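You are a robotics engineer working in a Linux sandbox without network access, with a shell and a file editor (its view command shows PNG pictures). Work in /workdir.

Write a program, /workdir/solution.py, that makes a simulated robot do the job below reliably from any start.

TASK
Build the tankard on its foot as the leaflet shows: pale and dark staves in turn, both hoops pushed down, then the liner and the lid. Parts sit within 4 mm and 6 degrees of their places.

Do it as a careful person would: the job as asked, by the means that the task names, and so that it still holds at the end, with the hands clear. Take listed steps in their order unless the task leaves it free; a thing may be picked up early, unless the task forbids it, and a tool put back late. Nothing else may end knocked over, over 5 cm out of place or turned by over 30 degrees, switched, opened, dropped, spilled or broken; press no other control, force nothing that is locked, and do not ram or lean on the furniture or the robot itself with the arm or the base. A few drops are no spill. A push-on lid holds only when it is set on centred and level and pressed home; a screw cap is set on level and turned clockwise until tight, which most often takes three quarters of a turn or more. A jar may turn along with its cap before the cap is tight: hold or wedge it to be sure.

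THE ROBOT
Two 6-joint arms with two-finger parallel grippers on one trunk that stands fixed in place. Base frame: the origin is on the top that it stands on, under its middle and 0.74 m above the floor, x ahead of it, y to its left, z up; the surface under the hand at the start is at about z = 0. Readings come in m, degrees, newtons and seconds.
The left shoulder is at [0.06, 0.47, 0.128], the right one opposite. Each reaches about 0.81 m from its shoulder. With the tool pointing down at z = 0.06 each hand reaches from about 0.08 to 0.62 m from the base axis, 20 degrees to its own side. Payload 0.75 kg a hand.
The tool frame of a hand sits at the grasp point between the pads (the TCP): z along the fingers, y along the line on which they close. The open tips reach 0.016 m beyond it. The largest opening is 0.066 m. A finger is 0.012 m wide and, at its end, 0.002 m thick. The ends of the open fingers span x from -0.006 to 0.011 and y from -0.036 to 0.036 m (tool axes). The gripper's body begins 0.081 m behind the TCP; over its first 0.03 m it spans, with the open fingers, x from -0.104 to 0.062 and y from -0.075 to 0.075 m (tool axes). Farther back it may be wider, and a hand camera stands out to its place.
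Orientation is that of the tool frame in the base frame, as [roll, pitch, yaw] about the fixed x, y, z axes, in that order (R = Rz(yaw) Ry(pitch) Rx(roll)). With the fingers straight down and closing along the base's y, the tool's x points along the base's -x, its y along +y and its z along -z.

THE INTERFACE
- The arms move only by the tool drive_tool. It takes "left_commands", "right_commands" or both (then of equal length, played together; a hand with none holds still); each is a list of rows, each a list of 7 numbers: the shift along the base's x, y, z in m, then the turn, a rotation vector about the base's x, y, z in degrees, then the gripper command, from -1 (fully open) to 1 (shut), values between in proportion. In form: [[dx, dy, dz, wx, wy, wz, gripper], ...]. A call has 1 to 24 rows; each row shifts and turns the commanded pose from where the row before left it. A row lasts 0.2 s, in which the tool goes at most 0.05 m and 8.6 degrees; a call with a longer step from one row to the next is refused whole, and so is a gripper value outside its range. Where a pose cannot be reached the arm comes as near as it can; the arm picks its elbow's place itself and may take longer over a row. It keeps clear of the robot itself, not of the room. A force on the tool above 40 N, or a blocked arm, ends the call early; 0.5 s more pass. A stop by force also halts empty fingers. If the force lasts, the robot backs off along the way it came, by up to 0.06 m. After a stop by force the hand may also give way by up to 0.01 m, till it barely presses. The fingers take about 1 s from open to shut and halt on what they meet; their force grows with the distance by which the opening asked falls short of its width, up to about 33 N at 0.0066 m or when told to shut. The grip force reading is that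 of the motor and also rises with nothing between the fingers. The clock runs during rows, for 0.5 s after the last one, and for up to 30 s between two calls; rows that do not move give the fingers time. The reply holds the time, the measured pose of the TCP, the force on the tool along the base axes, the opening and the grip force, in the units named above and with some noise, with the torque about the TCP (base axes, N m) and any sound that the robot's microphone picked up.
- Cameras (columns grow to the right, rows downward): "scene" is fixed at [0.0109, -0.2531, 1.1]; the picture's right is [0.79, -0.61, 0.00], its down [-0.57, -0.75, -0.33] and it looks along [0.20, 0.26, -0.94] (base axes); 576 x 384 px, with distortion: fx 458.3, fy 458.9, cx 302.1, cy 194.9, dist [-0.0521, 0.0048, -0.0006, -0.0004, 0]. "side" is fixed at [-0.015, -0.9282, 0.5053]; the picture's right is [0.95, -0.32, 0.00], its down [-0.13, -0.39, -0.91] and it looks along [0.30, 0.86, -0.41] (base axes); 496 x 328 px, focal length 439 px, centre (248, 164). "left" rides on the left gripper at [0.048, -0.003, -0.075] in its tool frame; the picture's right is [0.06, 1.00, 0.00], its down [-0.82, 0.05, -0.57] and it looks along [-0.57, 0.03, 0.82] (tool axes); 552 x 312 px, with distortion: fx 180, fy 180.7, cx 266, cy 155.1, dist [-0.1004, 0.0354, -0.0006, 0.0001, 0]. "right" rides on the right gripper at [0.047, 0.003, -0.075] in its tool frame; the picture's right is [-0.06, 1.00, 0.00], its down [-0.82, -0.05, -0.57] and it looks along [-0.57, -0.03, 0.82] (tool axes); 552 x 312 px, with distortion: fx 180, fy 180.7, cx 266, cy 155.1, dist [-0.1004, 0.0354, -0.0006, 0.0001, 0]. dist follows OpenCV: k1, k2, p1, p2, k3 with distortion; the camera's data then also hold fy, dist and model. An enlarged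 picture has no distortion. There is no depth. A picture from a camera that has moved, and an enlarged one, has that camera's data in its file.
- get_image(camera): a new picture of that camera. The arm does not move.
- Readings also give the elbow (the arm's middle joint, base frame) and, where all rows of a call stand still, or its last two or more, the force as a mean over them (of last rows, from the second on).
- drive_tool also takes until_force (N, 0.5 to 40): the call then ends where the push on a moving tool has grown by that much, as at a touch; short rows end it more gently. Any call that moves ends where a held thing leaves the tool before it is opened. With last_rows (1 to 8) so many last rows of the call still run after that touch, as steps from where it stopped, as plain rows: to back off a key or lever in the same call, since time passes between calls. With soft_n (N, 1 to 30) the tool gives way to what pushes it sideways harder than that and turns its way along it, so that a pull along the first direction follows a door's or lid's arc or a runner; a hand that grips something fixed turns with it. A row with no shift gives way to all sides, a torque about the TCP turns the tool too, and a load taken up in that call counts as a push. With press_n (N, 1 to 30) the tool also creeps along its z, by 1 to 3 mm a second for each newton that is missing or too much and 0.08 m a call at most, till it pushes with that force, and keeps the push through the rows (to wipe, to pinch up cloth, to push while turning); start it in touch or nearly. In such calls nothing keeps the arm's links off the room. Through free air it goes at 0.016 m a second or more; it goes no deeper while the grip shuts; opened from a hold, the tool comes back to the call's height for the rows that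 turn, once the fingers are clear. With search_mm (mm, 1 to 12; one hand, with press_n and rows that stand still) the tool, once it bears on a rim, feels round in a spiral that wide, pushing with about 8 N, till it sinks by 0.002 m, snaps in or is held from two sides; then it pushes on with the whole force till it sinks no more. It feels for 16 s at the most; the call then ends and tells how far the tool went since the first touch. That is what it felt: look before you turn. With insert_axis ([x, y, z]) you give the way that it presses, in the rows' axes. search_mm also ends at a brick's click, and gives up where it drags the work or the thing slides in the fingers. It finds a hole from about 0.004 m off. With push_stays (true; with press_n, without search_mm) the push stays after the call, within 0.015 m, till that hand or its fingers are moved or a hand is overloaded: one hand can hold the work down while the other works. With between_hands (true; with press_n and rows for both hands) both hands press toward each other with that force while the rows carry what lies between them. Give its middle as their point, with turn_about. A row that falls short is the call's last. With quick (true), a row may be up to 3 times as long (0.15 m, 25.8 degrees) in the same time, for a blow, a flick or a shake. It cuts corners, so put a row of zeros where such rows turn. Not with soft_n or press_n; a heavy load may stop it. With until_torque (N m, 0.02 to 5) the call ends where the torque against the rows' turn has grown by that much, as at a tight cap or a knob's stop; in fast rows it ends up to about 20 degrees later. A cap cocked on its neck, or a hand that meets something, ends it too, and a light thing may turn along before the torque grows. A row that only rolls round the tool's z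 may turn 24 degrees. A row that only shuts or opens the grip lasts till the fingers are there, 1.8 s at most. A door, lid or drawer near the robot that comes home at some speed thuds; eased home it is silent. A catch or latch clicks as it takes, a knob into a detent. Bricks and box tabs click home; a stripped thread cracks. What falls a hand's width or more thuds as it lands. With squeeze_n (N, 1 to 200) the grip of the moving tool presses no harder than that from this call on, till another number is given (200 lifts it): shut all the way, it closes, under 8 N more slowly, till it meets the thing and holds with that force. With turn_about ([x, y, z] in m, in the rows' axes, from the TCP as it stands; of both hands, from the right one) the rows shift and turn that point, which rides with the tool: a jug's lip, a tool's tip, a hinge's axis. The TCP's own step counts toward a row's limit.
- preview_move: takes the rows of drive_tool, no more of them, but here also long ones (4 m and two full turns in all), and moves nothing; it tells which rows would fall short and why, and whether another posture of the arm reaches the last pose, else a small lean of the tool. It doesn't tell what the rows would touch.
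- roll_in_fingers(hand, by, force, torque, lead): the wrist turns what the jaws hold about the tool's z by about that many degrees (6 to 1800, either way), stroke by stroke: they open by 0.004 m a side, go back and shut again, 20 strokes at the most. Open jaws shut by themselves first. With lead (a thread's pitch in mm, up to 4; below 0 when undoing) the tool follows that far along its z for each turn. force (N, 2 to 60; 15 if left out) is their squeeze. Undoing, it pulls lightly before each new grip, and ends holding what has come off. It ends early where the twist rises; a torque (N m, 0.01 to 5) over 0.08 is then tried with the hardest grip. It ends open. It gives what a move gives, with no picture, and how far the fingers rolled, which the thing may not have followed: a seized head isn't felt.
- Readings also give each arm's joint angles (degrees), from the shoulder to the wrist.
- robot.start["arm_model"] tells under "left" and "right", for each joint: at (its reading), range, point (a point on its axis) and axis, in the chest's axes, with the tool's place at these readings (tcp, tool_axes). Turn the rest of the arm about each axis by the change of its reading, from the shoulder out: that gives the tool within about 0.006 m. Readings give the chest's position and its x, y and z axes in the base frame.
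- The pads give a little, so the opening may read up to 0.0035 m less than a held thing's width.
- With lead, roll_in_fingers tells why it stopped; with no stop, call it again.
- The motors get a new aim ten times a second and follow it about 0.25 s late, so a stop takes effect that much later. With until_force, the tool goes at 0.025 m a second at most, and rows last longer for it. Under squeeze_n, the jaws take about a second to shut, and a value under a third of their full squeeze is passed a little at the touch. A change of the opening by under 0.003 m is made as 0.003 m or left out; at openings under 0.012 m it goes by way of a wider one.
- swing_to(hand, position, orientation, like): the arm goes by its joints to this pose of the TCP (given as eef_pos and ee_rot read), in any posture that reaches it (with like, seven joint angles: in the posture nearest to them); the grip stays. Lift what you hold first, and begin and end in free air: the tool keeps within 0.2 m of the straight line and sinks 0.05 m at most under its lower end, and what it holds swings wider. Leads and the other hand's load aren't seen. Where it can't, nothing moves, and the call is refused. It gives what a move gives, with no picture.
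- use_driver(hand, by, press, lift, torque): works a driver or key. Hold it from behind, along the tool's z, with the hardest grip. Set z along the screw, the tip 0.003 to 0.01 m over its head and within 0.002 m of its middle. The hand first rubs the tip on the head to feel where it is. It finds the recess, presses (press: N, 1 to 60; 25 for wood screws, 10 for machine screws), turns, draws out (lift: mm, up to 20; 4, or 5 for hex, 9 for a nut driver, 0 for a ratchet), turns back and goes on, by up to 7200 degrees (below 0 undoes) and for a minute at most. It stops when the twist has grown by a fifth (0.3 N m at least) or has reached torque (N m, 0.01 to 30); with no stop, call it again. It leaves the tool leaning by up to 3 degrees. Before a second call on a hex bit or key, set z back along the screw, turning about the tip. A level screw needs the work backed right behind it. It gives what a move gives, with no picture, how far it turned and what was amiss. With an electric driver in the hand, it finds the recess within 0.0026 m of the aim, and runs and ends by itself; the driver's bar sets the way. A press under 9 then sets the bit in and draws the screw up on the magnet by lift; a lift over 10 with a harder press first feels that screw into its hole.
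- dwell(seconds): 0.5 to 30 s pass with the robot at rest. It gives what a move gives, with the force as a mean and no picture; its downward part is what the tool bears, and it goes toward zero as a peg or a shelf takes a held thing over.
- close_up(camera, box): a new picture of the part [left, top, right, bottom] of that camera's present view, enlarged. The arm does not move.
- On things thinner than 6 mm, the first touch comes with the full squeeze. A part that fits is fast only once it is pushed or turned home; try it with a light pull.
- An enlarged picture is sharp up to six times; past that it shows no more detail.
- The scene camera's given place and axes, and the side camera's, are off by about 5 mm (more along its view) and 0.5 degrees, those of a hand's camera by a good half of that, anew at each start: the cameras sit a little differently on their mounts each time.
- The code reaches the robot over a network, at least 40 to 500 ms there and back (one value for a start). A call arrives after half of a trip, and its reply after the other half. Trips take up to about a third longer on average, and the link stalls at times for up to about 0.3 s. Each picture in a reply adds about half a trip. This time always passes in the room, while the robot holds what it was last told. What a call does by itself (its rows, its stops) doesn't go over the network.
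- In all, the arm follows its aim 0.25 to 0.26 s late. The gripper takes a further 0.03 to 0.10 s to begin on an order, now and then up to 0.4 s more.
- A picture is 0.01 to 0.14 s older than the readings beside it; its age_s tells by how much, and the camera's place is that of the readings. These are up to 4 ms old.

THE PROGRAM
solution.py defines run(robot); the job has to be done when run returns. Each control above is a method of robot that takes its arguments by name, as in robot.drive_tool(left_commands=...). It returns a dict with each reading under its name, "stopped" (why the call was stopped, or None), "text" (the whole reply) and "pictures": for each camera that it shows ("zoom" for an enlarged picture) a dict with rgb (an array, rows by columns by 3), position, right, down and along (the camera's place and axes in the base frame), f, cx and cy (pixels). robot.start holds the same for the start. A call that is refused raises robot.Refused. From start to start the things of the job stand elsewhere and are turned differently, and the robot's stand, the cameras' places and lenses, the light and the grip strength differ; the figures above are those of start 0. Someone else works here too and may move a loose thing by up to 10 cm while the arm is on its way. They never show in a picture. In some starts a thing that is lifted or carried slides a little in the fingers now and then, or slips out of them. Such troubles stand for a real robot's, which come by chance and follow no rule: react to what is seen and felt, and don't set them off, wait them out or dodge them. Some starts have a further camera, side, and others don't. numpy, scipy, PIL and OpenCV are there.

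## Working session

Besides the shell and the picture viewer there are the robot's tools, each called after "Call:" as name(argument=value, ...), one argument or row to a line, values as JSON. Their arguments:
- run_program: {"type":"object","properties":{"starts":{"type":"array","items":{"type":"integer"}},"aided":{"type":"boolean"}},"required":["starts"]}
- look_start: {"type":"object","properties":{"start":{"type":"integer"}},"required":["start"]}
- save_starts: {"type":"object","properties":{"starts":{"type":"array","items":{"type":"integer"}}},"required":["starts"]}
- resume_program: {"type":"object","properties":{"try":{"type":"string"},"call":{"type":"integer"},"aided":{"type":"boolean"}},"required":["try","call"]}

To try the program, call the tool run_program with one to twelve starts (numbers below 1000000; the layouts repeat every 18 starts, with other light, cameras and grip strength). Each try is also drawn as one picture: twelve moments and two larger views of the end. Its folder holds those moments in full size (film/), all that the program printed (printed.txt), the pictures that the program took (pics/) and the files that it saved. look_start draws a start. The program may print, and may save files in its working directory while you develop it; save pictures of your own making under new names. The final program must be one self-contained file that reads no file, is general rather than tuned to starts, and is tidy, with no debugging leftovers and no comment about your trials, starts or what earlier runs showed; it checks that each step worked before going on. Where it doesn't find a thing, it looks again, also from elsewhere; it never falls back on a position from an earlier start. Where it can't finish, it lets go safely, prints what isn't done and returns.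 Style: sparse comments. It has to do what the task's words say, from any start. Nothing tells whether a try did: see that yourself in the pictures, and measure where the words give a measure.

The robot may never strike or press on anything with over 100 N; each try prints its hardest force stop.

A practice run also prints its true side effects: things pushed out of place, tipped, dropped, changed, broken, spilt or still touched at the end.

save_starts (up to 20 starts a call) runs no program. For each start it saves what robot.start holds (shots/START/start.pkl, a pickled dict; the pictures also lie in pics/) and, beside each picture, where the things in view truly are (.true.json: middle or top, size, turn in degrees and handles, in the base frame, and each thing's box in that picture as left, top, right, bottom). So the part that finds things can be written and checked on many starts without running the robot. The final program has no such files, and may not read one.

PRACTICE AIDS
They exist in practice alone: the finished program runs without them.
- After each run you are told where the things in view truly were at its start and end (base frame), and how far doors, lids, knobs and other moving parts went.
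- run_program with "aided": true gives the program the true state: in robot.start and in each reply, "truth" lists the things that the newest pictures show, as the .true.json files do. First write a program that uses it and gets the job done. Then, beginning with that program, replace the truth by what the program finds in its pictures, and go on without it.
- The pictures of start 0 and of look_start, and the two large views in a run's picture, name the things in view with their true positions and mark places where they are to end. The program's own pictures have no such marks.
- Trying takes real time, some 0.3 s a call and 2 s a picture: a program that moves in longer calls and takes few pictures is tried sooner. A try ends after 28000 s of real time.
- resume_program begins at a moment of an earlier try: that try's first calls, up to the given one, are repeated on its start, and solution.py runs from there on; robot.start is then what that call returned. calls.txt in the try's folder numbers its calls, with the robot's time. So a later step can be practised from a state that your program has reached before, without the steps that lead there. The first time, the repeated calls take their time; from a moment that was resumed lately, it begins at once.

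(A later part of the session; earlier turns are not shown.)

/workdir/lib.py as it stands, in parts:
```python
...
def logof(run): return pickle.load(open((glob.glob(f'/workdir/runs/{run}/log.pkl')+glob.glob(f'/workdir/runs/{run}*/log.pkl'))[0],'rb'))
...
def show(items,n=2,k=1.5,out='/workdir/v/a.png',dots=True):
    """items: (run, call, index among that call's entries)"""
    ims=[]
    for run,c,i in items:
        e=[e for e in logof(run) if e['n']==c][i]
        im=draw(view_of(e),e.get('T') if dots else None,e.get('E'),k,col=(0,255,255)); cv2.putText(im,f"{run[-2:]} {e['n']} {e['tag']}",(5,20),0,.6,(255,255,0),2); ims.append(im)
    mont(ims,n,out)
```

Call:
run_program(
  starts=[19,20,21,22,23,24,26,28,32,34],
  aided=true,
)

```text
start 19: the program ran to its end; ended at 862 s after 583 calls; force stops 0; side effects: none; picture: runs/023_start19/film.png
truly, at the start (base frame, m): pale stave middle [0.263, 0.155, 0.067], turned -180.0 degrees; pale stave middle [0.308, 0.155, 0.067], turned -180.0 degrees; pale stave middle [0.353, 0.155, 0.067], turned -180.0 degrees; pale stave middle [0.398, 0.155, 0.067], turned -180.0 degrees; pale stave middle [0.443, 0.155, 0.067], turned -180.0 degrees; pale stave middle [0.488, 0.155, 0.067], turned -180.0 degrees; dark stave middle [0.262, -0.135, 0.067], turned 0.0 degrees; dark stave middle [0.307, -0.135, 0.067], turned 0.0 degrees; dark stave middle [0.352, -0.135, 0.067], turned 0.0 degrees; dark stave middle [0.397, -0.135, 0.067], turned 0.0 degrees; dark stave middle [0.442, -0.135, 0.067], turned 0.0 degrees; dark stave middle [0.487, -0.135, 0.067], turned 0.0 degrees; plain hoop middle [0.223, 0.038, 0.008], turned -59.0 degrees; handle hoop middle [0.248, -0.372, 0.016], turned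 132.0 degrees; steel liner middle [0.411, 0.251, 0.064], turned -153.0 degrees; tankard lid middle [0.452, -0.327, 0.022], turned -80.0 degrees
truly, at the end (base frame, m): pale stave middle [0.35, 0.045, 0.071], turned -150.0 degrees; pale stave middle [0.329, 0.01, 0.071], turned -90.0 degrees; pale stave middle [0.35, -0.026, 0.071], turned -30.0 degrees; pale stave middle [0.391, -0.026, 0.071], turned 30.0 degrees; pale stave middle [0.411, 0.01, 0.071], turned 90.0 degrees; pale stave middle [0.391, 0.045, 0.071], turned 150.0 degrees; dark stave middle [0.334, 0.03, 0.071], turned -121.0 degrees; dark stave middle [0.335, -0.011, 0.071], turned -60.0 degrees; dark stave middle [0.37, -0.031, 0.071], turned 0.0 degrees; dark stave middle [0.37, 0.05, 0.071], turned -180.0 degrees; dark stave middle [0.405, -0.011, 0.071], turned 60.0 degrees; dark stave middle [0.406, 0.03, 0.071], turned 120.0 degrees; plain hoop middle [0.369, 0.01, 0.052], turned -109.0 degrees; handle hoop middle [0.37, -0.011, 0.083], turned -89.0 degrees; steel liner middle [0.37, 0.009, 0.088], turned 177.0 degrees; tankard lid middle [0.371, 0.01, 0.165], turned -35.0 degrees
done

start 20: the program ran to its end; ended at 805 s after 430 calls; force stops 0; side effects: tk dark0 is still touched; picture: runs/023_start20/film.png
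truly, at the start (base frame, m): pale stave middle [0.262, 0.105, 0.067], turned -180.0 degrees; pale stave middle [0.307, 0.105, 0.067], turned -180.0 degrees; pale stave middle [0.352, 0.105, 0.067], turned -180.0 degrees; pale stave middle [0.397, 0.105, 0.067], turned -180.0 degrees; pale stave middle [0.442, 0.105, 0.067], turned -180.0 degrees; pale stave middle [0.487, 0.105, 0.067], turned -180.0 degrees; dark stave middle [0.263, -0.184, 0.067], turned 0.0 degrees; dark stave middle [0.308, -0.184, 0.067], turned 0.0 degrees; dark stave middle [0.353, -0.184, 0.067], turned 0.0 degrees; dark stave middle [0.398, -0.184, 0.067], turned 0.0 degrees; dark stave middle [0.443, -0.184, 0.067], turned 0.0 degrees; dark stave middle [0.488, -0.184, 0.067], turned 0.0 degrees; plain hoop middle [0.254, 0.264, 0.008], turned -172.0 degrees; handle hoop middle [0.217, -0.345, 0.016], turned -12.0 degrees; steel liner middle [0.39, 0.242, 0.064], turned 67.0 degrees; tankard lid middle [0.472, -0.375, 0.022], turned -37.0 degrees
truly, at the end (base frame, m): pale stave middle [0.353, -0.003, 0.071], turned -151.0 degrees; pale stave middle [0.341, -0.021, 0.071], turned -123.0 degrees; pale stave middle [0.334, -0.061, 0.07], turned -60.0 degrees; pale stave middle [0.37, -0.082, 0.071], turned -1.0 degrees; pale stave middle [0.405, -0.062, 0.071], turned 57.0 degrees; pale stave middle [0.398, -0.01, 0.071], turned 116.0 degrees; dark stave middle [0.332, -0.017, 0.086], turned -120.0 degrees; dark stave middle [0.329, -0.041, 0.07], turned -90.0 degrees; dark stave middle [0.349, -0.076, 0.07], turned -30.0 degrees; dark stave middle [0.39, -0.077, 0.071], turned 29.0 degrees; dark stave middle [0.38, 0.003, 0.071], turned 148.0 degrees; dark stave middle [0.412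, -0.042, 0.071], turned 87.0 degrees; plain hoop middle [0.254, 0.264, 0.008], turned -172.0 degrees; handle hoop middle [0.217, -0.345, 0.016], turned -12.0 degrees; steel liner middle [0.39, 0.242, 0.064], turned 67.0 degrees; tankard lid middle [0.472, -0.375, 0.022], turned -37.0 degrees
the right arm cannot reach

start 21: the program ran to its end; ended at 869 s after 570 calls; force stops 0; side effects: none; picture: runs/023_start21/film.png
truly, at the start (base frame, m): pale stave middle [0.262, 0.155, 0.067], turned -180.0 degrees; pale stave middle [0.307, 0.155, 0.067], turned -180.0 degrees; pale stave middle [0.352, 0.155, 0.067], turned -180.0 degrees; pale stave middle [0.397, 0.155, 0.067], turned -180.0 degrees; pale stave middle [0.442, 0.155, 0.067], turned -180.0 degrees; pale stave middle [0.487, 0.155, 0.067], turned -180.0 degrees; dark stave middle [0.263, -0.134, 0.067], turned 0.0 degrees; dark stave middle [0.308, -0.134, 0.067], turned 0.0 degrees; dark stave middle [0.353, -0.134, 0.067], turned 0.0 degrees; dark stave middle [0.398, -0.134, 0.067], turned 0.0 degrees; dark stave middle [0.443, -0.134, 0.067], turned 0.0 degrees; dark stave middle [0.488, -0.134, 0.067], turned 0.0 degrees; plain hoop middle [0.154, 0.057, 0.008], turned -82.0 degrees; handle hoop middle [0.136, -0.19, 0.016], turned -96.0 degrees; steel liner middle [0.464, 0.265, 0.064], turned -108.0 degrees; tankard lid middle [0.551, -0.29, 0.022], turned 86.0 degrees
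truly, at the end (base frame, m): pale stave middle [0.351, 0.046, 0.071], turned -152.0 degrees; pale stave middle [0.33, 0.011, 0.071], turned -91.0 degrees; pale stave middle [0.349, -0.025, 0.071], turned -32.0 degrees; pale stave middle [0.39, -0.026, 0.071], turned 29.0 degrees; pale stave middle [0.411, 0.009, 0.071], turned 88.0 degrees; pale stave middle [0.392, 0.045, 0.071], turned 149.0 degrees; dark stave middle [0.335, 0.031, 0.071], turned -122.0 degrees; dark stave middle [0.335, -0.009, 0.071], turned -62.0 degrees; dark stave middle [0.369, -0.031, 0.071], turned -2.0 degrees; dark stave middle [0.371, 0.051, 0.071], turned 178.0 degrees; dark stave middle [0.405, -0.011, 0.071], turned 59.0 degrees; dark stave middle [0.406, 0.03, 0.071], turned 119.0 degrees; plain hoop middle [0.371, 0.011, 0.052], turned 153.0 degrees; handle hoop middle [0.37, -0.01, 0.083], turned -90.0 degrees; steel liner middle [0.37, 0.01, 0.088], turned -142.0 degrees; tankard lid middle [0.371, 0.01, 0.165], turned 119.0 degrees
the lid does not sit right

start 22: the program ran to its end; ended at 879 s after 575 calls; force stops 0; side effects: none; picture: runs/023_start22/film.png
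truly, at the start (base frame, m): pale stave middle [0.213, 0.105, 0.067], turned -180.0 degrees; pale stave middle [0.258, 0.105, 0.067], turned -180.0 degrees; pale stave middle [0.303, 0.105, 0.067], turned -180.0 degrees; pale stave middle [0.348, 0.105, 0.067], turned -180.0 degrees; pale stave middle [0.393, 0.105, 0.067], turned -180.0 degrees; pale stave middle [0.438, 0.105, 0.067], turned -180.0 degrees; dark stave middle [0.212, -0.185, 0.067], turned 0.0 degrees; dark stave middle [0.257, -0.185, 0.067], turned 0.0 degrees; dark stave middle [0.302, -0.185, 0.067], turned 0.0 degrees; dark stave middle [0.347, -0.185, 0.067], turned 0.0 degrees; dark stave middle [0.392, -0.185, 0.067], turned 0.0 degrees; dark stave middle [0.437, -0.185, 0.067], turned 0.0 degrees; plain hoop middle [0.208, 0.264, 0.008], turned 51.0 degrees; handle hoop middle [0.009, -0.293, 0.016], turned 36.0 degrees; steel liner middle [0.515, 0.275, 0.064], turned -138.0 degrees; tankard lid middle [0.417, -0.34, 0.022], turned -140.0 degrees
truly, at the end (base frame, m): pale stave middle [0.3, -0.004, 0.071], turned -150.0 degrees; pale stave middle [0.279, -0.039, 0.071], turned -89.0 degrees; pale stave middle [0.3, -0.075, 0.071], turned -30.0 degrees; pale stave middle [0.341, -0.075, 0.07], turned 31.0 degrees; pale stave middle [0.361, -0.039, 0.07], turned 91.0 degrees; pale stave middle [0.341, -0.004, 0.071], turned 151.0 degrees; dark stave middle [0.285, -0.019, 0.071], turned -120.0 degrees; dark stave middle [0.285, -0.06, 0.071], turned -59.0 degrees; dark stave middle [0.321, -0.08, 0.071], turned 0.0 degrees; dark stave middle [0.356, -0.06, 0.071], turned 61.0 degrees; dark stave middle [0.32, 0.001, 0.071], turned -179.0 degrees; dark stave middle [0.356, -0.019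, 0.071], turned 121.0 degrees; plain hoop middle [0.321, -0.039, 0.052], turned -64.0 degrees; handle hoop middle [0.32, -0.06, 0.083], turned -90.0 degrees; steel liner middle [0.321, -0.039, 0.088], turned -159.0 degrees; tankard lid middle [0.321, -0.04, 0.165], turned -92.0 degrees
done

start 23: the program ran to its end; ended at 924 s after 496 calls; force stops 1, the hardest at 40 N; side effects: none; picture: runs/023_start23/film.png
truly, at the start (base frame, m): pale stave middle [0.262, 0.155, 0.067], turned -180.0 degrees; pale stave middle [0.307, 0.155, 0.067], turned -180.0 degrees; pale stave middle [0.352, 0.155, 0.067], turned -180.0 degrees; pale stave middle [0.397, 0.155, 0.067], turned -180.0 degrees; pale stave middle [0.442, 0.155, 0.067], turned -180.0 degrees; pale stave middle [0.487, 0.155, 0.067], turned -180.0 degrees; dark stave middle [0.263, -0.134, 0.067], turned 0.0 degrees; dark stave middle [0.308, -0.134, 0.067], turned 0.0 degrees; dark stave middle [0.353, -0.134, 0.067], turned 0.0 degrees; dark stave middle [0.398, -0.134, 0.067], turned 0.0 degrees; dark stave middle [0.443, -0.134, 0.067], turned 0.0 degrees; dark stave middle [0.488, -0.134, 0.067], turned 0.0 degrees; plain hoop middle [0.163, 0.057, 0.008], turned -83.0 degrees; handle hoop middle [0.085, -0.165, 0.016], turned -53.0 degrees; steel liner middle [0.089, 0.19, 0.064], turned -109.0 degrees; tankard lid middle [0.435, -0.274, 0.022], turned -46.0 degrees
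truly, at the end (base frame, m): pale stave middle [0.35, 0.047, 0.075], turned -149.0 degrees; pale stave middle [0.33, 0.011, 0.08], turned -88.0 degrees; pale stave middle [0.352, -0.024, 0.081], turned -29.0 degrees; pale stave middle [0.393, -0.023, 0.078], turned 31.0 degrees; pale stave middle [0.412, 0.012, 0.073], turned 91.0 degrees; pale stave middle [0.391, 0.047, 0.072], turned 151.0 degrees; dark stave middle [0.335, 0.032, 0.078], turned -119.0 degrees; dark stave middle [0.336, -0.009, 0.081], turned -59.0 degrees; dark stave middle [0.372, -0.029, 0.08], turned 1.0 degrees; dark stave middle [0.37, 0.053, 0.073], turned -179.0 degrees; dark stave middle [0.407, -0.008, 0.075], turned 61.0 degrees; dark stave middle [0.406, 0.033, 0.072], turned 121.0 degrees; plain hoop middle [0.37, 0.009, 0.058], turned 126.0 degrees; handle hoop middle [0.085, -0.165, 0.016], turned -53.0 degrees; steel liner middle [0.089, 0.19, 0.064], turned -109.0 degrees; tankard lid middle [0.435, -0.274, 0.022], turned -46.0 degrees
the right arm was stopped on its way

start 24: the program ran to its end; ended at 602 s after 393 calls; force stops 1, the hardest at 40 N; side effects: none; picture: runs/023_start24/film.png
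truly, at the start (base frame, m): pale stave middle [0.212, 0.155, 0.067], turned -180.0 degrees; pale stave middle [0.257, 0.155, 0.067], turned -180.0 degrees; pale stave middle [0.302, 0.155, 0.067], turned -180.0 degrees; pale stave middle [0.347, 0.155, 0.067], turned -180.0 degrees; pale stave middle [0.392, 0.155, 0.067], turned -180.0 degrees; pale stave middle [0.437, 0.155, 0.067], turned -180.0 degrees; dark stave middle [0.213, -0.134, 0.067], turned 0.0 degrees; dark stave middle [0.258, -0.134, 0.067], turned 0.0 degrees; dark stave middle [0.303, -0.134, 0.067], turned 0.0 degrees; dark stave middle [0.348, -0.134, 0.067], turned 0.0 degrees; dark stave middle [0.393, -0.134, 0.067], turned 0.0 degrees; dark stave middle [0.438, -0.134, 0.067], turned 0.0 degrees; plain hoop middle [0.329, 0.261, 0.008], turned -112.0 degrees; handle hoop middle [0.317, -0.391, 0.016], turned 89.0 degrees; steel liner middle [0.095, 0.22, 0.064], turned -64.0 degrees; tankard lid middle [0.099, -0.138, 0.022], turned -152.0 degrees
truly, at the end (base frame, m): pale stave middle [0.3, 0.046, 0.071], turned -150.0 degrees; pale stave middle [0.28, 0.01, 0.071], turned -90.0 degrees; pale stave middle [0.299, -0.026, 0.071], turned -30.0 degrees; pale stave middle [0.34, -0.026, 0.071], turned 30.0 degrees; pale stave middle [0.361, 0.01, 0.071], turned 90.0 degrees; pale stave middle [0.34, 0.045, 0.071], turned 150.0 degrees; dark stave middle [0.285, 0.031, 0.071], turned -120.0 degrees; dark stave middle [0.285, -0.011, 0.071], turned -60.0 degrees; dark stave middle [0.32, -0.032, 0.071], turned 0.0 degrees; dark stave middle [0.356, -0.01, 0.071], turned 60.0 degrees; dark stave middle [0.32, 0.051, 0.071], turned -180.0 degrees; dark stave middle [0.355, 0.031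, 0.071], turned 120.0 degrees; plain hoop middle [0.321, 0.01, 0.052], turned 171.0 degrees; handle hoop middle [0.317, -0.391, 0.016], turned 89.0 degrees; steel liner middle [0.095, 0.22, 0.064], turned -64.0 degrees; tankard lid middle [0.099, -0.138, 0.022], turned -152.0 degrees
the right arm was stopped on its way

start 26: the program ran to its end; ended at 794 s after 483 calls; force stops 0; side effects: none; picture: runs/023_start26/film.png
truly, at the start (base frame, m): pale stave middle [0.262, 0.155, 0.067], turned -180.0 degrees; pale stave middle [0.307, 0.155, 0.067], turned -180.0 degrees; pale stave middle [0.352, 0.155, 0.067], turned -180.0 degrees; pale stave middle [0.397, 0.155, 0.067], turned -180.0 degrees; pale stave middle [0.442, 0.155, 0.067], turned -180.0 degrees; pale stave middle [0.487, 0.155, 0.067], turned -180.0 degrees; dark stave middle [0.263, -0.134, 0.067], turned 0.0 degrees; dark stave middle [0.308, -0.134, 0.067], turned 0.0 degrees; dark stave middle [0.353, -0.134, 0.067], turned 0.0 degrees; dark stave middle [0.398, -0.134, 0.067], turned 0.0 degrees; dark stave middle [0.443, -0.134, 0.067], turned 0.0 degrees; dark stave middle [0.488, -0.134, 0.067], turned 0.0 degrees; plain hoop middle [0.341, 0.265, 0.008], turned -67.0 degrees; handle hoop middle [0.315, -0.252, 0.041], turned -180.0 degrees; steel liner middle [0.535, 0.325, 0.064], turned 128.0 degrees; tankard lid middle [0.481, -0.279, 0.022], turned -97.0 degrees
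truly, at the end (base frame, m): pale stave middle [0.345, 0.041, 0.076], turned -147.0 degrees; pale stave middle [0.328, 0.005, 0.082], turned -85.0 degrees; pale stave middle [0.35, -0.029, 0.083], turned -26.0 degrees; pale stave middle [0.392, -0.027, 0.08], turned 34.0 degrees; pale stave middle [0.409, 0.01, 0.074], turned 94.0 degrees; pale stave middle [0.385, 0.044, 0.072], turned 154.0 degrees; dark stave middle [0.331, 0.026, 0.079], turned -116.0 degrees; dark stave middle [0.334, -0.015, 0.083], turned -56.0 degrees; dark stave middle [0.372, -0.033, 0.082], turned 4.0 degrees; dark stave middle [0.365, 0.048, 0.073], turned -176.0 degrees; dark stave middle [0.405, -0.011, 0.077], turned 64.0 degrees; dark stave middle [0.402, 0.03, 0.072], turned 124.0 degrees; plain hoop middle [0.367, 0.004, 0.059], turned -148.0 degrees; handle hoop middle [0.315, -0.252, 0.041], turned -180.0 degrees; steel liner middle [0.535, 0.325, 0.064], turned 128.0 degrees; tankard lid middle [0.481, -0.279, 0.022], turned -97.0 degrees
the plain hoop does not go down

start 28: the program ran to its end; ended at 835 s after 566 calls; force stops 0; side effects: none; picture: runs/023_start28/film.png
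truly, at the start (base frame, m): pale stave middle [0.263, 0.105, 0.067], turned -180.0 degrees; pale stave middle [0.308, 0.105, 0.067], turned -180.0 degrees; pale stave middle [0.353, 0.105, 0.067], turned -180.0 degrees; pale stave middle [0.398, 0.105, 0.067], turned -180.0 degrees; pale stave middle [0.443, 0.105, 0.067], turned -180.0 degrees; pale stave middle [0.488, 0.105, 0.067], turned -180.0 degrees; dark stave middle [0.262, -0.185, 0.067], turned 0.0 degrees; dark stave middle [0.307, -0.185, 0.067], turned 0.0 degrees; dark stave middle [0.352, -0.185, 0.067], turned 0.0 degrees; dark stave middle [0.397, -0.185, 0.067], turned 0.0 degrees; dark stave middle [0.442, -0.185, 0.067], turned 0.0 degrees; dark stave middle [0.487, -0.185, 0.067], turned 0.0 degrees; plain hoop middle [0.38, 0.216, 0.008], turned 117.0 degrees; handle hoop middle [0.315, -0.302, 0.041], turned -180.0 degrees; steel liner middle [0.18, 0.028, 0.064], turned 44.0 degrees; tankard lid middle [0.535, -0.321, 0.022], turned 122.0 degrees
truly, at the end (base frame, m): pale stave middle [0.351, -0.005, 0.071], turned -150.0 degrees; pale stave middle [0.33, -0.041, 0.071], turned -90.0 degrees; pale stave middle [0.351, -0.076, 0.071], turned -30.0 degrees; pale stave middle [0.391, -0.076, 0.071], turned 30.0 degrees; pale stave middle [0.412, -0.041, 0.071], turned 90.0 degrees; pale stave middle [0.391, -0.005, 0.071], turned 151.0 degrees; dark stave middle [0.335, -0.02, 0.071], turned -121.0 degrees; dark stave middle [0.336, -0.061, 0.071], turned -60.0 degrees; dark stave middle [0.371, -0.082, 0.071], turned 0.0 degrees; dark stave middle [0.406, -0.061, 0.071], turned 60.0 degrees; dark stave middle [0.371, 0.0, 0.071], turned -179.0 degrees; dark stave middle [0.406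, -0.02, 0.071], turned 120.0 degrees; plain hoop middle [0.37, -0.04, 0.052], turned 4.0 degrees; handle hoop middle [0.371, -0.061, 0.083], turned -91.0 degrees; steel liner middle [0.371, -0.041, 0.088], turned 76.0 degrees; tankard lid middle [0.371, -0.041, 0.165], turned 155.0 degrees
done

start 32: the program ran to its end; ended at 936 s after 611 calls; force stops 0; side effects: tk liner is still touched; picture: runs/023_start32/film.png
truly, at the start (base frame, m): pale stave middle [0.262, 0.105, 0.067], turned -180.0 degrees; pale stave middle [0.307, 0.105, 0.067], turned -180.0 degrees; pale stave middle [0.352, 0.105, 0.067], turned -180.0 degrees; pale stave middle [0.397, 0.105, 0.067], turned -180.0 degrees; pale stave middle [0.442, 0.105, 0.067], turned -180.0 degrees; pale stave middle [0.487, 0.105, 0.067], turned -180.0 degrees; dark stave middle [0.263, -0.184, 0.067], turned 0.0 degrees; dark stave middle [0.308, -0.184, 0.067], turned 0.0 degrees; dark stave middle [0.353, -0.184, 0.067], turned 0.0 degrees; dark stave middle [0.398, -0.184, 0.067], turned 0.0 degrees; dark stave middle [0.443, -0.184, 0.067], turned 0.0 degrees; dark stave middle [0.488, -0.184, 0.067], turned 0.0 degrees; plain hoop middle [0.177, 0.205, 0.008], turned 145.0 degrees; handle hoop middle [0.315, -0.302, 0.041], turned -180.0 degrees; steel liner middle [0.379, 0.204, 0.064], turned 126.0 degrees; tankard lid middle [0.459, -0.358, 0.022], turned 55.0 degrees
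truly, at the end (base frame, m): pale stave middle [0.348, -0.009, 0.071], turned -150.0 degrees; pale stave middle [0.329, -0.044, 0.071], turned -90.0 degrees; pale stave middle [0.349, -0.079, 0.071], turned -30.0 degrees; pale stave middle [0.39, -0.079, 0.071], turned 31.0 degrees; pale stave middle [0.41, -0.043, 0.071], turned 90.0 degrees; pale stave middle [0.39, -0.008, 0.071], turned 150.0 degrees; dark stave middle [0.333, -0.024, 0.071], turned -120.0 degrees; dark stave middle [0.334, -0.065, 0.071], turned -60.0 degrees; dark stave middle [0.37, -0.085, 0.071], turned 1.0 degrees; dark stave middle [0.405, -0.064, 0.071], turned 61.0 degrees; dark stave middle [0.369, -0.003, 0.071], turned -180.0 degrees; dark stave middle [0.405, -0.023, 0.071], turned 121.0 degrees; plain hoop middle [0.369, -0.042, 0.052], turned 130.0 degrees; handle hoop middle [0.369, -0.064, 0.082], turned -90.0 degrees; steel liner middle [0.369, -0.038, 0.225], turned 109.0 degrees; tankard lid middle [0.459, -0.358, 0.022], turned 55.0 degrees
it does not go in

start 34: the program ran to its end; ended at 699 s after 447 calls; force stops 0; side effects: none; picture: runs/023_start34/film.png
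truly, at the start (base frame, m): pale stave middle [0.162, 0.105, 0.067], turned -180.0 degrees; pale stave middle [0.207, 0.105, 0.067], turned -180.0 degrees; pale stave middle [0.252, 0.105, 0.067], turned -180.0 degrees; pale stave middle [0.297, 0.105, 0.067], turned -180.0 degrees; pale stave middle [0.342, 0.105, 0.067], turned -180.0 degrees; pale stave middle [0.387, 0.105, 0.067], turned -180.0 degrees; dark stave middle [0.163, -0.184, 0.067], turned 0.0 degrees; dark stave middle [0.208, -0.184, 0.067], turned 0.0 degrees; dark stave middle [0.253, -0.184, 0.067], turned 0.0 degrees; dark stave middle [0.298, -0.184, 0.067], turned 0.0 degrees; dark stave middle [0.343, -0.184, 0.067], turned 0.0 degrees; dark stave middle [0.388, -0.184, 0.067], turned 0.0 degrees; plain hoop middle [0.068, 0.288, 0.008], turned 36.0 degrees; handle hoop middle [0.018, -0.224, 0.016], turned -80.0 degrees; steel liner middle [0.457, 0.278, 0.064], turned 2.0 degrees; tankard lid middle [0.366, -0.281, 0.022], turned 99.0 degrees
truly, at the end (base frame, m): pale stave middle [0.25, -0.005, 0.071], turned -150.0 degrees; pale stave middle [0.229, -0.04, 0.071], turned -90.0 degrees; pale stave middle [0.25, -0.076, 0.071], turned -30.0 degrees; pale stave middle [0.292, -0.076, 0.071], turned 31.0 degrees; pale stave middle [0.311, -0.04, 0.071], turned 91.0 degrees; pale stave middle [0.291, -0.005, 0.071], turned 150.0 degrees; dark stave middle [0.234, -0.02, 0.071], turned -121.0 degrees; dark stave middle [0.234, -0.061, 0.071], turned -60.0 degrees; dark stave middle [0.27, -0.082, 0.071], turned 0.0 degrees; dark stave middle [0.306, -0.06, 0.071], turned 61.0 degrees; dark stave middle [0.27, 0.0, 0.071], turned 180.0 degrees; dark stave middle [0.306, -0.02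, 0.071], turned 121.0 degrees; plain hoop middle [0.27, -0.041, 0.052], turned 0.0 degrees; handle hoop middle [0.018, -0.224, 0.016], turned -80.0 degrees; steel liner middle [0.457, 0.278, 0.064], turned 2.0 degrees; tankard lid middle [0.366, -0.281, 0.022], turned 99.0 degrees
the plain hoop does not go down
```

```bash
cd /workdir; for s in 23 26; do echo == $s; awk '/TRUTH staves/{f=1} f' runs/023_start$s/log.txt | grep -v "^\[[0-9]*\] \(see\|fix\|SPOT\) " | cut -c1-190 | head -48; done
```

```text
== 23
[353] TRUTH staves 12 staves [ 0.42 -0.75 71.  ] zmax 71.00 tilt 0
[390] PLAN plain hoop 25.28 left 0.00 -89.96 [-26.93  39.65]
[395] settle [-0.38  0.1  -0.  ] 0.31 [ 0.01  0.07 -0.19 -0.    0.34  0.06] [1 1 1 1 1 1]
[396] width 2.10 [-0.04  0.9  -1.71]
[406] fused [ 0.79 -0.53  1.4  -0.06  0.05  0.16]
[408] settle [ 2.33 -0.29  0.  ] 4.54 [ 0.01  0.96 -0.67 -0.03  0.03  0.4 ] [1 1 1 1 1 1]
[409] settle [ 0.51 -0.54 -0.  ] 9.90 [-0.06  0.42 -0.74  0.01  0.57 -0.02] [0 1 1 0 1 0]
[410] entry [ -0.44  -1.26 -13.25] [ 1.14  0.78 -0.07]
[413] fused [ 0.86 -0.76  1.54  0.11  0.08  0.23]
[413] entry [ -0.44  -0.59 -13.19] [ 1.27  1.01 -0.06]
[420] INSPECT plain hoop 0.74 [-0.39  1.68  2.69] [-0.96 -0.52  0.11]
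[421] TRUTH plain hoop 12 staves [ 0.33 -0.75 71.  ] zmax 71.00 tilt 1 | plain [ 0.  0. 52.] 1
[426] settle [-0.09 -0.17  0.  ] 6.95 [ 0.02  0.13 -0.04 -0.12  0.05  0.28] [1 1 1 1 1 1]
[427] PUSH plain hoop right -248.96 -105.00 [-1.15  0.96 -7.24] [-12.1 -17.7   0.4]
[434] INSPECT plain hoop 0.73 [0.45 0.26 4.78] [-6.59  2.65 -0.12]
[435] TRUTH plain hoop 12 staves [ 0.5   0.5  76.75] zmax 82.00 tilt 8 | plain [ 0. -1. 58.] 8
[440] settle [ 0.23 -0.6   0.  ] 7.13 [-0.12 -0.09  0.34  0.15 -0.41 -0.17] [1 1 1 1 1 1]
[441] PUSH plain hoop right -324.80 -105.00 [-0.76  1.27 -7.38] [ -8.7 -14.1   7.3]
[448] INSPECT plain hoop 0.76 [1.03 1.35 4.05] [-5.71  3.13  0.15]
[449] TRUTH plain hoop 12 staves [ 1.25  1.67 76.58] zmax 81.00 tilt 8 | plain [ 1. -1. 58.] 8
[455] settle [-0.9   0.02  0.  ] 6.91 [ 0.05 -0.11  0.41 -0.1  -0.2  -0.08] [1 1 1 1 1 1]
[456] settle [-1.45  0.31  0.  ] 8.31 [ 0.17 -0.4   0.64 -0.31 -0.3  -0.  ] [0 1 1 0 1 0]
[457] settle [0.03 0.86 0.  ] 8.04 [ 0.16 -0.32  0.55 -0.17 -0.6  -0.01] [0 1 1 0 1 0]
[458] settle [ 0.14 -0.21  0.  ] 7.67 [ 0.02  0.03  0.02 -0.14 -0.06  0.17] [1 0 0 1 0 1]
[459] PUSH plain hoop right -317.56 -120.00 [-0.32  0.1  -4.33] [ -8.9 -12.8   9.8]
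[466] INSPECT plain hoop 0.77 [0.18 1.25 3.31] [-4.41  2.56  0.05]
[467] TRUTH plain hoop 12 staves [ 1.5   1.67 76.42] zmax 81.00 tilt 8 | plain [ 0. -1. 58.] 6
[472] settle [-1.18 -0.24  0.  ] 6.85 [ 0.01 -0.34  0.82 -0.1  -0.58  0.16] [1 1 1 1 1 1]
[473] settle [-0.28 -0.24  0.01] 10.33 [ 0.14 -0.17 -0.14 -0.39  0.23 -0.03] [0 1 1 0 1 0]
[474] PUSH plain hoop right -300.73 -120.00 [-0.47 -0.16 -2.05] [ -6.3 -10.    9.4]
[481] INSPECT plain hoop 0.73 [0.13 1.06 1.78] [-4.86  3.64  0.13]
[482] TRUTH plain hoop 12 staves [ 1.17  1.58 76.5 ] zmax 81.00 tilt 8 | plain [-1. -1. 58.] 6
[487] settle [-1.42 -0.81  0.  ] 7.69 [-0.13 -0.51  0.96  0.13 -0.66 -0.3 ] [1 1 1 1 1 1]
[488] settle [-0.86  0.24  0.01] 10.42 [ 0.03 -0.17 -0.17 -0.06  0.41  0.46] [1 1 1 1 1 1]
[489] settle [-0.6   0.31  0.  ] 5.94 [ 0.02 -0.22  0.78  0.02 -0.68  0.13] [0 1 1 0 1 0]
[490] PUSH plain hoop right -312.43 -135.00 [-0.1   0.52 -0.62] [-12.5 -20.4   7.1]
[493] STOP drive_tool stopped in row 4 (right hand): the force on the tool passed its limit at 40 N (the readings are from after the stop); the commanded pose is now the measured one
[493] TEXT ['stops so far: 1, the hardest at 40 N', 'stopped in row 4 (right hand): the force on the tool passed its limit at 40 N (the readings are from after the stop); the commanded pose 
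[493] TROUBLE the right arm was stopped on its way
[494] TRUTH fail 12 staves [ 1.17  1.83 76.5 ] zmax 81.00 tilt 8 | plain [ 0. -1. 58.] 6
== 26
[358] TRUTH staves 12 staves [ 0.17 -0.25 71.  ] zmax 71.00 tilt 0
[368] PLAN plain hoop 14.43 left 0.00 -115.53 [-47.08   8.99]
[373] settle [ 0.83 -0.36 -0.  ] 1.28 [-0.22  0.05 -0.39  0.35  0.36 -0.4 ] [1 1 1 1 1 1]
[374] width 1.80 [ 0.16 -0.73 -0.05]
[383] fused [ 0.51 -0.5   0.92 -0.03  0.17  0.12]
[385] settle [ 0.15 -0.15  0.  ] 4.47 [-0.11  0.54  0.1   0.23 -0.11  0.04] [1 1 1 1 1 1]
[386] entry [-0.67 -0.08 -8.03] [ 0.52  0.16 -0.16]
[389] fused [ 0.43 -0.55  1.01 -0.07  0.21  0.15]
[389] entry [-0.47  0.79 -8.07] [ 0.78  0.19 -0.15]
[396] INSPECT plain hoop 0.74 [0.02 0.42 1.03] [-0.37 -0.58  0.  ]
[397] TRUTH plain hoop 12 staves [ 0.58  0.08 71.  ] zmax 71.00 tilt 2 | plain [ 0.  0. 52.] 1
[402] settle [ 1.68 -1.28  0.  ] 9.55 [-0.16  0.17 -0.59  0.07  0.18 -0.13] [1 1 1 1 1 1]
[403] settle [-1.76  0.47  0.  ] 9.00 [ 0.18 -0.2   0.15 -0.35  0.3   0.29] [1 1 1 1 1 1]
[404] settle [0.22 0.46 0.  ] 8.63 [ 0.14  0.32 -0.68 -0.26  0.66  0.27] [0 1 1 0 1 0]
[405] PUSH plain hoop right -241.91 -105.00 [-1.43  0.44 -5.02] [ -7.7 -13.2   1.6]
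[412] INSPECT plain hoop 0.72 [-1.18 -1.95  5.07] [-6.98  2.12 -0.04]
[413] TRUTH plain hoop 12 staves [-0.25 -0.92 77.33] zmax 83.00 tilt 9 | plain [-1. -3. 59.] 8
[418] settle [2.45 0.45 0.01] 10.47 [-0.05  0.13 -0.68  0.29  0.09 -0.26] [1 1 1 1 1 1]
[419] settle [-1.94  0.63  0.  ] 8.70 [ 0.08 -0.15  0.12 -0.03  0.38 -0.05] [0 1 1 0 1 0]
[420] settle [-0.81  0.07  0.  ] 8.45 [ 0.09  0.22 -0.48 -0.21  0.72 -0.07] [0 1 1 0 1 0]
[421] settle [2.59 0.84 0.  ] 8.54 [ 0.09  0.32 -0.66  0.03  0.02 -0.06] [0 1 1 0 1 0]
[422] settle [-0.01 -0.72  0.  ] 8.29 [-0.01 -0.01 -0.03 -0.21  0.03  0.32] [1 1 1 1 1 1]
[423] settle [ 1.09 -1.99  0.  ] 7.86 [-0.23  0.18 -0.28  0.03  0.01  0.04] [1 0 0 1 0 1]
[424] settle [-1.2   1.29  0.  ] 8.89 [ 0.09 -0.33  0.42  0.17 -0.12 -0.37] [1 1 1 1 1 1]
[425] PUSH plain hoop right -327.76 -105.00 [-0.09 -1.1  -8.57] [-10.3 -18.4   7.2]
[432] INSPECT plain hoop 0.73 [-1.59 -2.8   3.64] [-7.41  3.38  0.2 ]
[433] TRUTH plain hoop 12 staves [-0.75 -2.17 77.67] zmax 83.00 tilt 10 | plain [-2. -5. 59.] 8
[438] settle [ 1.56 -0.65  0.  ] 9.91 [-0.11  0.14 -0.61  0.08  0.25  0.23] [1 1 1 1 1 1]
[439] settle [0.65 0.24 0.  ] 9.03 [-0.03  0.13 -0.41  0.16  0.27 -0.18] [0 1 1 0 1 0]
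[440] PUSH plain hoop right -336.45 -120.00 [ 0.27  0.12 -7.88] [-10.  -15.5   8. ]
[447] INSPECT plain hoop 0.65 [-4.78 -5.44  2.89] [-4.89  2.67 -0.12]
[448] TRUTH plain hoop 12 staves [-3.5 -5.5 78. ] zmax 84.00 tilt 11 | plain [-6. -9. 60.] 8
[453] settle [ 2.27 -1.35  0.  ] 9.68 [-0.14  0.24 -0.74 -0.    0.21 -0.1 ] [1 1 1 1 1 1]
[454] settle [-0.83  0.11  0.  ] 9.44 [-0.01  0.1  -0.45 -0.    0.71  0.43] [1 1 1 1 1 1]
[455] settle [0.54 0.38 0.  ] 8.67 [ 0.09 -0.12  0.09 -0.09 -0.24 -0.17] [0 1 1 0 1 0]
[456] PUSH plain hoop right -306.51 -120.00 [-1.37 -0.36 -5.63] [ -9.  -14.7   8.4]
[463] INSPECT plain hoop 0.74 [-4.07 -4.06  2.49] [-6.55  3.83 -0.28]
[464] TRUTH plain hoop 12 staves [-2.67 -3.58 77.83] zmax 84.00 tilt 10 | plain [-5. -6. 59.] 8
[469] settle [ 1.75 -0.19  0.01] 11.24 [-0.04  0.26 -1.08  0.03  0.72  0.14] [1 1 1 1 1 1]
[470] settle [ 1.26 -0.26  0.  ] 8.53 [-0.04  0.02 -0.13  0.05 -0.2  -0.2 ] [0 1 1 0 1 0]
[471] settle [-0.33 -0.54  0.  ] 8.70 [-0.06 -0.06 -0.03  0.03  0.12 -0.21] [0 1 1 0 1 0]
[472] PUSH plain hoop right -330.43 -120.00 [ 0.7   0.48 -6.01] [ -7.5 -12.    9.1]
[479] INSPECT plain hoop 0.75 [-2.48 -3.17  2.26] [-7.01  4.46  0.63]
[480] TRUTH plain hoop 12 staves [-1.83 -2.58 77.75] zmax 83.00 tilt 11 | plain [-3. -6. 59.] 9
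[480] TROUBLE the plain hoop does not go down
[481] TRUTH fail 12 staves [-1.83 -2.58 77.75] zmax 83.00 tilt 11 | plain [-3. -6. 59.] 9
```

```bash
cd /workdir && export OMP_NUM_THREADS=1 && rm -f v/a.png; python3 - <<'E'
from lib import *
for r,c in (('023_start23',428),('023_start26',406)):
    print([(e['n'],e['tag']) for e in logof(r) if c-2<=e['n']<=c+7])
show([('023_start23',428,0),('023_start26',406,0),('023_start23',442,0),('023_start26',426,0)],2,1.2,dots=False)
E
grep PUSH runs/023_start*/log.txt | cut -c10-140 | grep -v "start2[36]"
```

```text
[(428, 'push'), (432, 'fix'), (434, 'see'), (434, 'see')]
[(406, 'push'), (410, 'fix'), (412, 'see'), (412, 'see')]
start19/log.txt:[420] PUSH plain hoop left -251.82 75.00 [-0.02  0.02 -2.06] [-12.3  15.3   3.1]
start19/log.txt:[489] PUSH handle hoop left -287.88 105.00 [-2.27 -0.82 -2.12] [-10.  15.   2.]
start21/log.txt:[429] PUSH plain hoop right -242.20 -90.00 [-0.81  0.59 -8.72] [ -7.3 -10.3   1.2]
start21/log.txt:[481] PUSH handle hoop left -290.17 90.00 [ 1.11  0.4  -0.3 ] [-13.5  18.9  -2.7]
start22/log.txt:[420] PUSH plain hoop right -253.93 -45.00 [ 0.57 -0.07 -4.72] [ -8.8 -11.9  11.9]
start22/log.txt:[484] PUSH handle hoop left -291.87 105.00 [-0.24  0.04 -1.95] [-7.1 14.   3.1]
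start28/log.txt:[405] PUSH plain hoop right -257.86 -45.00 [ 0.66 -0.35 -3.85] [-0.3 -1.6  8.7]
start28/log.txt:[469] PUSH handle hoop left -268.79 120.00 [-1.33  0.31 -1.86] [-6.5  9.9  1.9]
start32/log.txt:[451] PUSH plain hoop right -250.36 -45.00 [ 0.41  0.68 -0.82] [ 0.9 -1.1  6.9]
start32/log.txt:[510] PUSH handle hoop left -262.73 105.00 [-0.55  0.07 -1.85] [ 3.2 -2.6  9.2]
start34/log.txt:[379] PUSH plain hoop left -256.92 60.00 [-0.23 -0.51 -3.14] [-3.   8.1  5.9]
start34/log.txt:[393] PUSH plain hoop left -258.53 60.00 [-0.31  0.34 -3.74] [-8.1 14.3  4.1]
start34/log.txt:[407] PUSH plain hoop left -257.08 60.00 [-0.04  0.03 -4.08] [-5.7 11.7  5.3]
start34/log.txt:[421] PUSH plain hoop left -260.70 60.00 [-0.94 -0.13 -3.75] [-6.8 12.7  4.2]
start34/log.txt:[436] PUSH plain hoop left -258.99 60.00 [ 0.06  0.84 -3.49] [-7.5 14.3  5.9]
```

View /workdir/v/a.png

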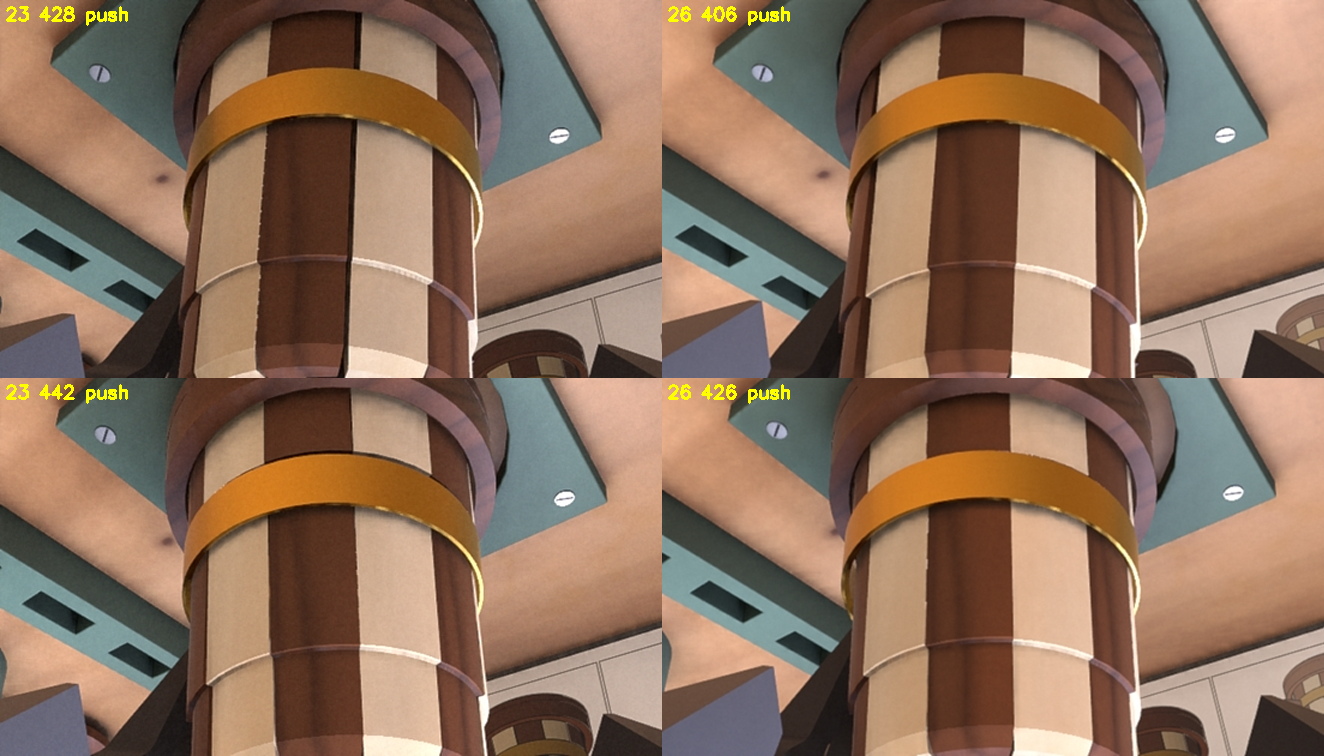

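```bash
cd /workdir && grep -h "INSPECT" runs/023_start{19,21,22,24,28,32,34}/log.txt | cut -c1-100; echo == 24;  tail -14 runs/023_start24/log.txt | cut -c1-170; echo == 32; awk '/PUSH handle/{f=1} f' runs/023_start32/log.txt | grep -v "^\[[0-9]*\] \(see\|fix\|SPOT\) " | cut -c1-170 | head -34; ls runs/020_start0
```

```text
[413] INSPECT plain hoop 0.70 [-1.19 -0.45  0.7 ] [ 0.44 -2.   -0.01]
[427] INSPECT plain hoop 0.73 [-1.   -0.31  1.09] [ 0.34 -2.2   0.17]
[476] INSPECT handle hoop 0.88 [ 2.52 -0.26 -1.48] [3.82 1.7  0.44]
[496] INSPECT handle hoop 0.87 [ 0.56 -1.58 -0.67] [2.44 0.83 0.76]
[542] INSPECT liner 0.86 [ 0.96 -1.56 -3.54] [-0.4  -0.14 -0.91]
[579] INSPECT lid 0.77 [1.46 0.72 0.74] [-0.1  -0.17 -0.01]
[420] INSPECT plain hoop 0.74 [-0.79  1.07  3.15] [-0.42 -1.11  0.18]
[436] INSPECT plain hoop 0.72 [ 0.7   0.48 -0.94] [-0.27 -0.84  0.07]
[474] INSPECT handle hoop 0.83 [ 1.68 -0.98 -2.32] [4.27 0.73 0.31]
[488] INSPECT handle hoop 0.81 [ 0.51 -2.58 -1.03] [ 2.49 -0.05  0.01]
[527] INSPECT liner 0.87 [ 0.94 -1.31 -2.57] [-0.1  -0.15 -0.35]
[566] INSPECT lid 0.76 [ 1.09 -0.68  2.12] [ 0.   -0.25 -0.83]
[409] INSPECT plain hoop 0.70 [0.39 1.01 1.88] [-0.81 -0.47  0.43]
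[427] INSPECT plain hoop 0.71 [ 0.75  1.41 -1.49] [-0.64 -0.09  0.35]
[475] INSPECT handle hoop 0.86 [ 2.07 -0.77 -1.09] [4.74 0.72 0.26]
[492] INSPECT handle hoop 0.85 [ 0.45 -1.61 -1.55] [ 2.21  0.38 -0.43]
[536] INSPECT liner 0.85 [ 0.75 -0.6  -2.76] [ 0.09 -0.04 -0.38]
[571] INSPECT lid 0.78 [ 2.39  1.25 -0.8 ] [ 0.33 -0.21  0.01]
[387] INSPECT plain hoop 0.72 [1.27 0.29 1.65] [-0.76  0.73  0.3 ]
[398] INSPECT plain hoop 0.76 [-1.42  0.9   2.87] [ 0.04 -1.78  0.26]
[412] INSPECT plain hoop 0.70 [-0.87  0.27 -2.03] [-0.31 -1.55  0.07]
[456] INSPECT handle hoop 0.81 [ 2.62 -0.38 -1.14] [3.84 1.47 0.28]
[476] INSPECT handle hoop 0.81 [ 1.13 -2.17 -1.21] [2.4  0.97 0.28]
[526] INSPECT liner 0.81 [ 2.26 -2.29 -1.9 ] [-0.2  -0.02  0.01]
[562] INSPECT lid 0.76 [ 1.7   1.65 -1.68] [-0.06 -0.18  0.11]
[443] INSPECT plain hoop 0.79 [-0.81  0.49  0.2 ] [-0.02 -1.07 -0.05]
[458] INSPECT plain hoop 0.70 [-0.82  0.66 -0.05] [-0.07 -2.   -0.08]
[496] INSPECT handle hoop 0.83 [ 1.18 -1.04 -1.77] [ 4.76 -0.96  0.34]
[518] INSPECT handle hoop 0.81 [-0.29 -1.99 -1.39] [ 2.87 -0.58  0.16]
[371] INSPECT plain hoop 0.76 [-1.05  0.37  1.81] [ 0.48 -1.67  0.05]
[386] INSPECT plain hoop 0.73 [-1.07  0.54  2.24] [ 0.65 -1.64  0.14]
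[400] INSPECT plain hoop 0.71 [-0.85  0.39  2.81] [ 0.65 -1.4   0.07]
[414] INSPECT plain hoop 0.74 [-0.65  0.25  2.51] [ 1.08 -1.24  0.17]
[428] INSPECT plain hoop 0.74 [-0.52  0.07  2.41] [ 1.   -1.1   0.14]
[443] INSPECT plain hoop 0.72 [-0.19 -0.03  2.32] [ 0.78 -0.96  0.16]
== 24
[379] fix left (412, 0.57) [ 0.39 -0.01 -0.15 -0.05  0.06  0.01]
[379] see left 88 0.80 [ 0.04 -0.02  0.03 -0.02 -0.    0.01]
[380] see right 102 0.81 [-0.9  -3.02  2.05 -0.6   0.84  0.83]
[380] fused [ 0.4  -0.99  2.32 -0.33  0.45  0.28]
[380] entry [-0.38  0.1  -7.36] [0.93 0.03 0.26]
[385] fix left (391, 0.81) [ 0.09  0.1  -0.91 -0.08 -0.02  0.16]
[387] see left 84 0.75 [ 1.86 -1.41  0.02 -1.8  -0.65  0.12]
[387] see right 79 0.69 [ 2.91  3.08  1.14  0.78  1.34 -0.14]
[387] INSPECT plain hoop 0.72 [1.27 0.29 1.65] [-0.76  0.73  0.3 ]
[388] TRUTH plain hoop 12 staves [ 0.08 -0.08 71.  ] zmax 71.00 tilt 2 | plain [ 1.  0. 52.] 1
[390] STOP drive_tool stopped in row 17 (right hand): the force on the tool passed its limit at 40 N (the readings are from after the stop) (hand on the other arm); the c
[390] TEXT ['stops so far: 1, the hardest at 40 N', 'stopped in row 17 (right hand): the force on the tool passed its limit at 40 N (the readings are from after the stop)
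[390] TROUBLE the right arm was stopped on its way
[391] TRUTH fail 12 staves [ 0.08 -0.08 71.  ] zmax 71.00 tilt 2 | plain [ 1.  0. 52.] 1
== 32
[510] PUSH handle hoop left -262.73 105.00 [-0.55  0.07 -1.85] [ 3.2 -2.6  9.2]
[518] INSPECT handle hoop 0.81 [-0.29 -1.99 -1.39] [ 2.87 -0.58  0.16]
[519] TRUTH handle hoop 12 staves [ 0.17 -0.25 71.  ] zmax 71.00 tilt 1 | plain [-1.  0. 52.] 1 | handle [  0. -21.  83.] 3 -90.00
[519] PLAN liner 40.42 left 40.00 56.12 [29.16 13.5 ]
[525] settle [-0.78  1.47 -0.  ] 1.83 [ 0.32 -0.3  -0.09 -0.71  0.45  1.17] [1 1 1 1 1 1]
[526] settle [-0.53 -1.03 -0.  ] 0.53 [-0.37 -0.19  0.18  1.32 -0.15 -0.79] [1 0 0 1 0 1]
[527] settle [-0.24  1.97 -0.  ] 0.10 [ 0.36 -0.09  0.16 -0.6  -0.2   1.1 ] [1 0 0 1 0 1]
[528] settle [-0.77 -1.72  0.  ] -0.43 [-0.34 -0.09  0.19  0.61 -0.09 -0.1 ] [1 0 0 1 0 1]
[529] settle [-0.95  1.73  0.  ] -0.67 [ 0.31 -0.07  0.17 -0.48  0.03  0.39] [1 0 0 1 0 1]
[530] settle [-1.24 -2.85  0.  ] -1.10 [-0.33 -0.06  0.22 -0.3   0.02  0.19] [1 0 0 1 0 1]
[531] settle [-0.2   1.28 -0.  ] 3.62 [ 0.26 -0.46 -0.13 -0.48  0.33  0.41] [1 1 1 1 1 1]
[533] width 4.60 [0.35 1.14 0.16]
[542] fused [-0.53 -0.49 -1.3   0.18  0.07  0.19]
[544] settle [ 0.2   1.19 -0.  ] 8.88 [ 0.2   0.16 -0.08 -0.22  0.05  0.18] [1 1 1 1 1 1]
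[545] settle [-1.61  1.05 -0.  ] 8.58 [ 0.11  0.09 -0.05 -0.08  0.37  0.22] [1 0 0 1 0 1]
[546] settle [-2.58  0.92 -0.  ] 6.43 [-0.03  0.13  0.16  0.3   0.39 -0.2 ] [1 1 1 1 1 1]
[547] settle [-0.56  0.11 -0.  ] 7.01 [ 0.07  0.12  0.29 -0.21 -0.15  0.31] [1 1 1 1 1 1]
[548] entry [-0.75  1.1  -4.43] [ 0.37  0.19 -0.06]
[548] entry [-0.75  1.1  -4.43] [ 0.37  0.19 -0.06]
[549] entry [-0.1   0.41 -6.3 ] [0.42 0.28 0.19]
[552] fused [-0.82 -1.48 -2.6  -0.01 -0.05  0.35]
[552] entry [-4.03 -5.28 -6.12] [-1.61  2.15  1.46]
[556] fused [-0.52 -1.21 -1.7   0.15  0.03  0.29]
[558] settle [0.71 1.31 0.  ] 4.44 [ 0.14  0.65 -0.17 -0.09  0.02  0.2 ] [1 1 1 1 1 1]
[559] settle [0.61 0.24 0.  ] 3.93 [ 0.18  0.49  0.26 -0.41 -0.34  0.4 ] [1 0 0 1 0 1]
[560] entry [ 0.67 -0.56 -0.53] [ 0.02 -0.11  0.11]
[560] entry [ 0.67 -0.56 -0.53] [ 0.02 -0.11  0.11]
[561] entry [ 1.12 -1.82 -0.33] [-0.27 -0.08  0.17]
[561] entry [ 1.12 -1.82 -0.33] [-0.27 -0.08  0.17]
[565] fused [-0.47 -1.19 -1.3   0.14  0.11  0.29]
[567] settle [ 0.32  1.61 -0.  ] 6.11 [ 0.19  0.47 -0.17 -0.1   0.1   0.13] [1 1 1 1 1 1]
[568] settle [0.99 1.1  0.  ] 5.90 [ 0.14  0.18  0.49 -0.2  -0.6   0.43] [1 0 0 1 0 1]
[569] settle [-0.89  0.09 -0.  ] 6.59 [ 0.08  0.15  0.28 -0.   -0.01 -0.56] [1 1 1 1 1 1]
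[570] settle [-2.29 -0.1  -0.  ] 9.57 [ 0.04  0.07 -0.22  0.07  0.67 -0.63] [0 1 1 0 1 0]
calls.txt
film
film.png
job.pkl
log.pkl
log.txt
pics
plain.pkl
printed.txt
solution.py
trace.npy
```

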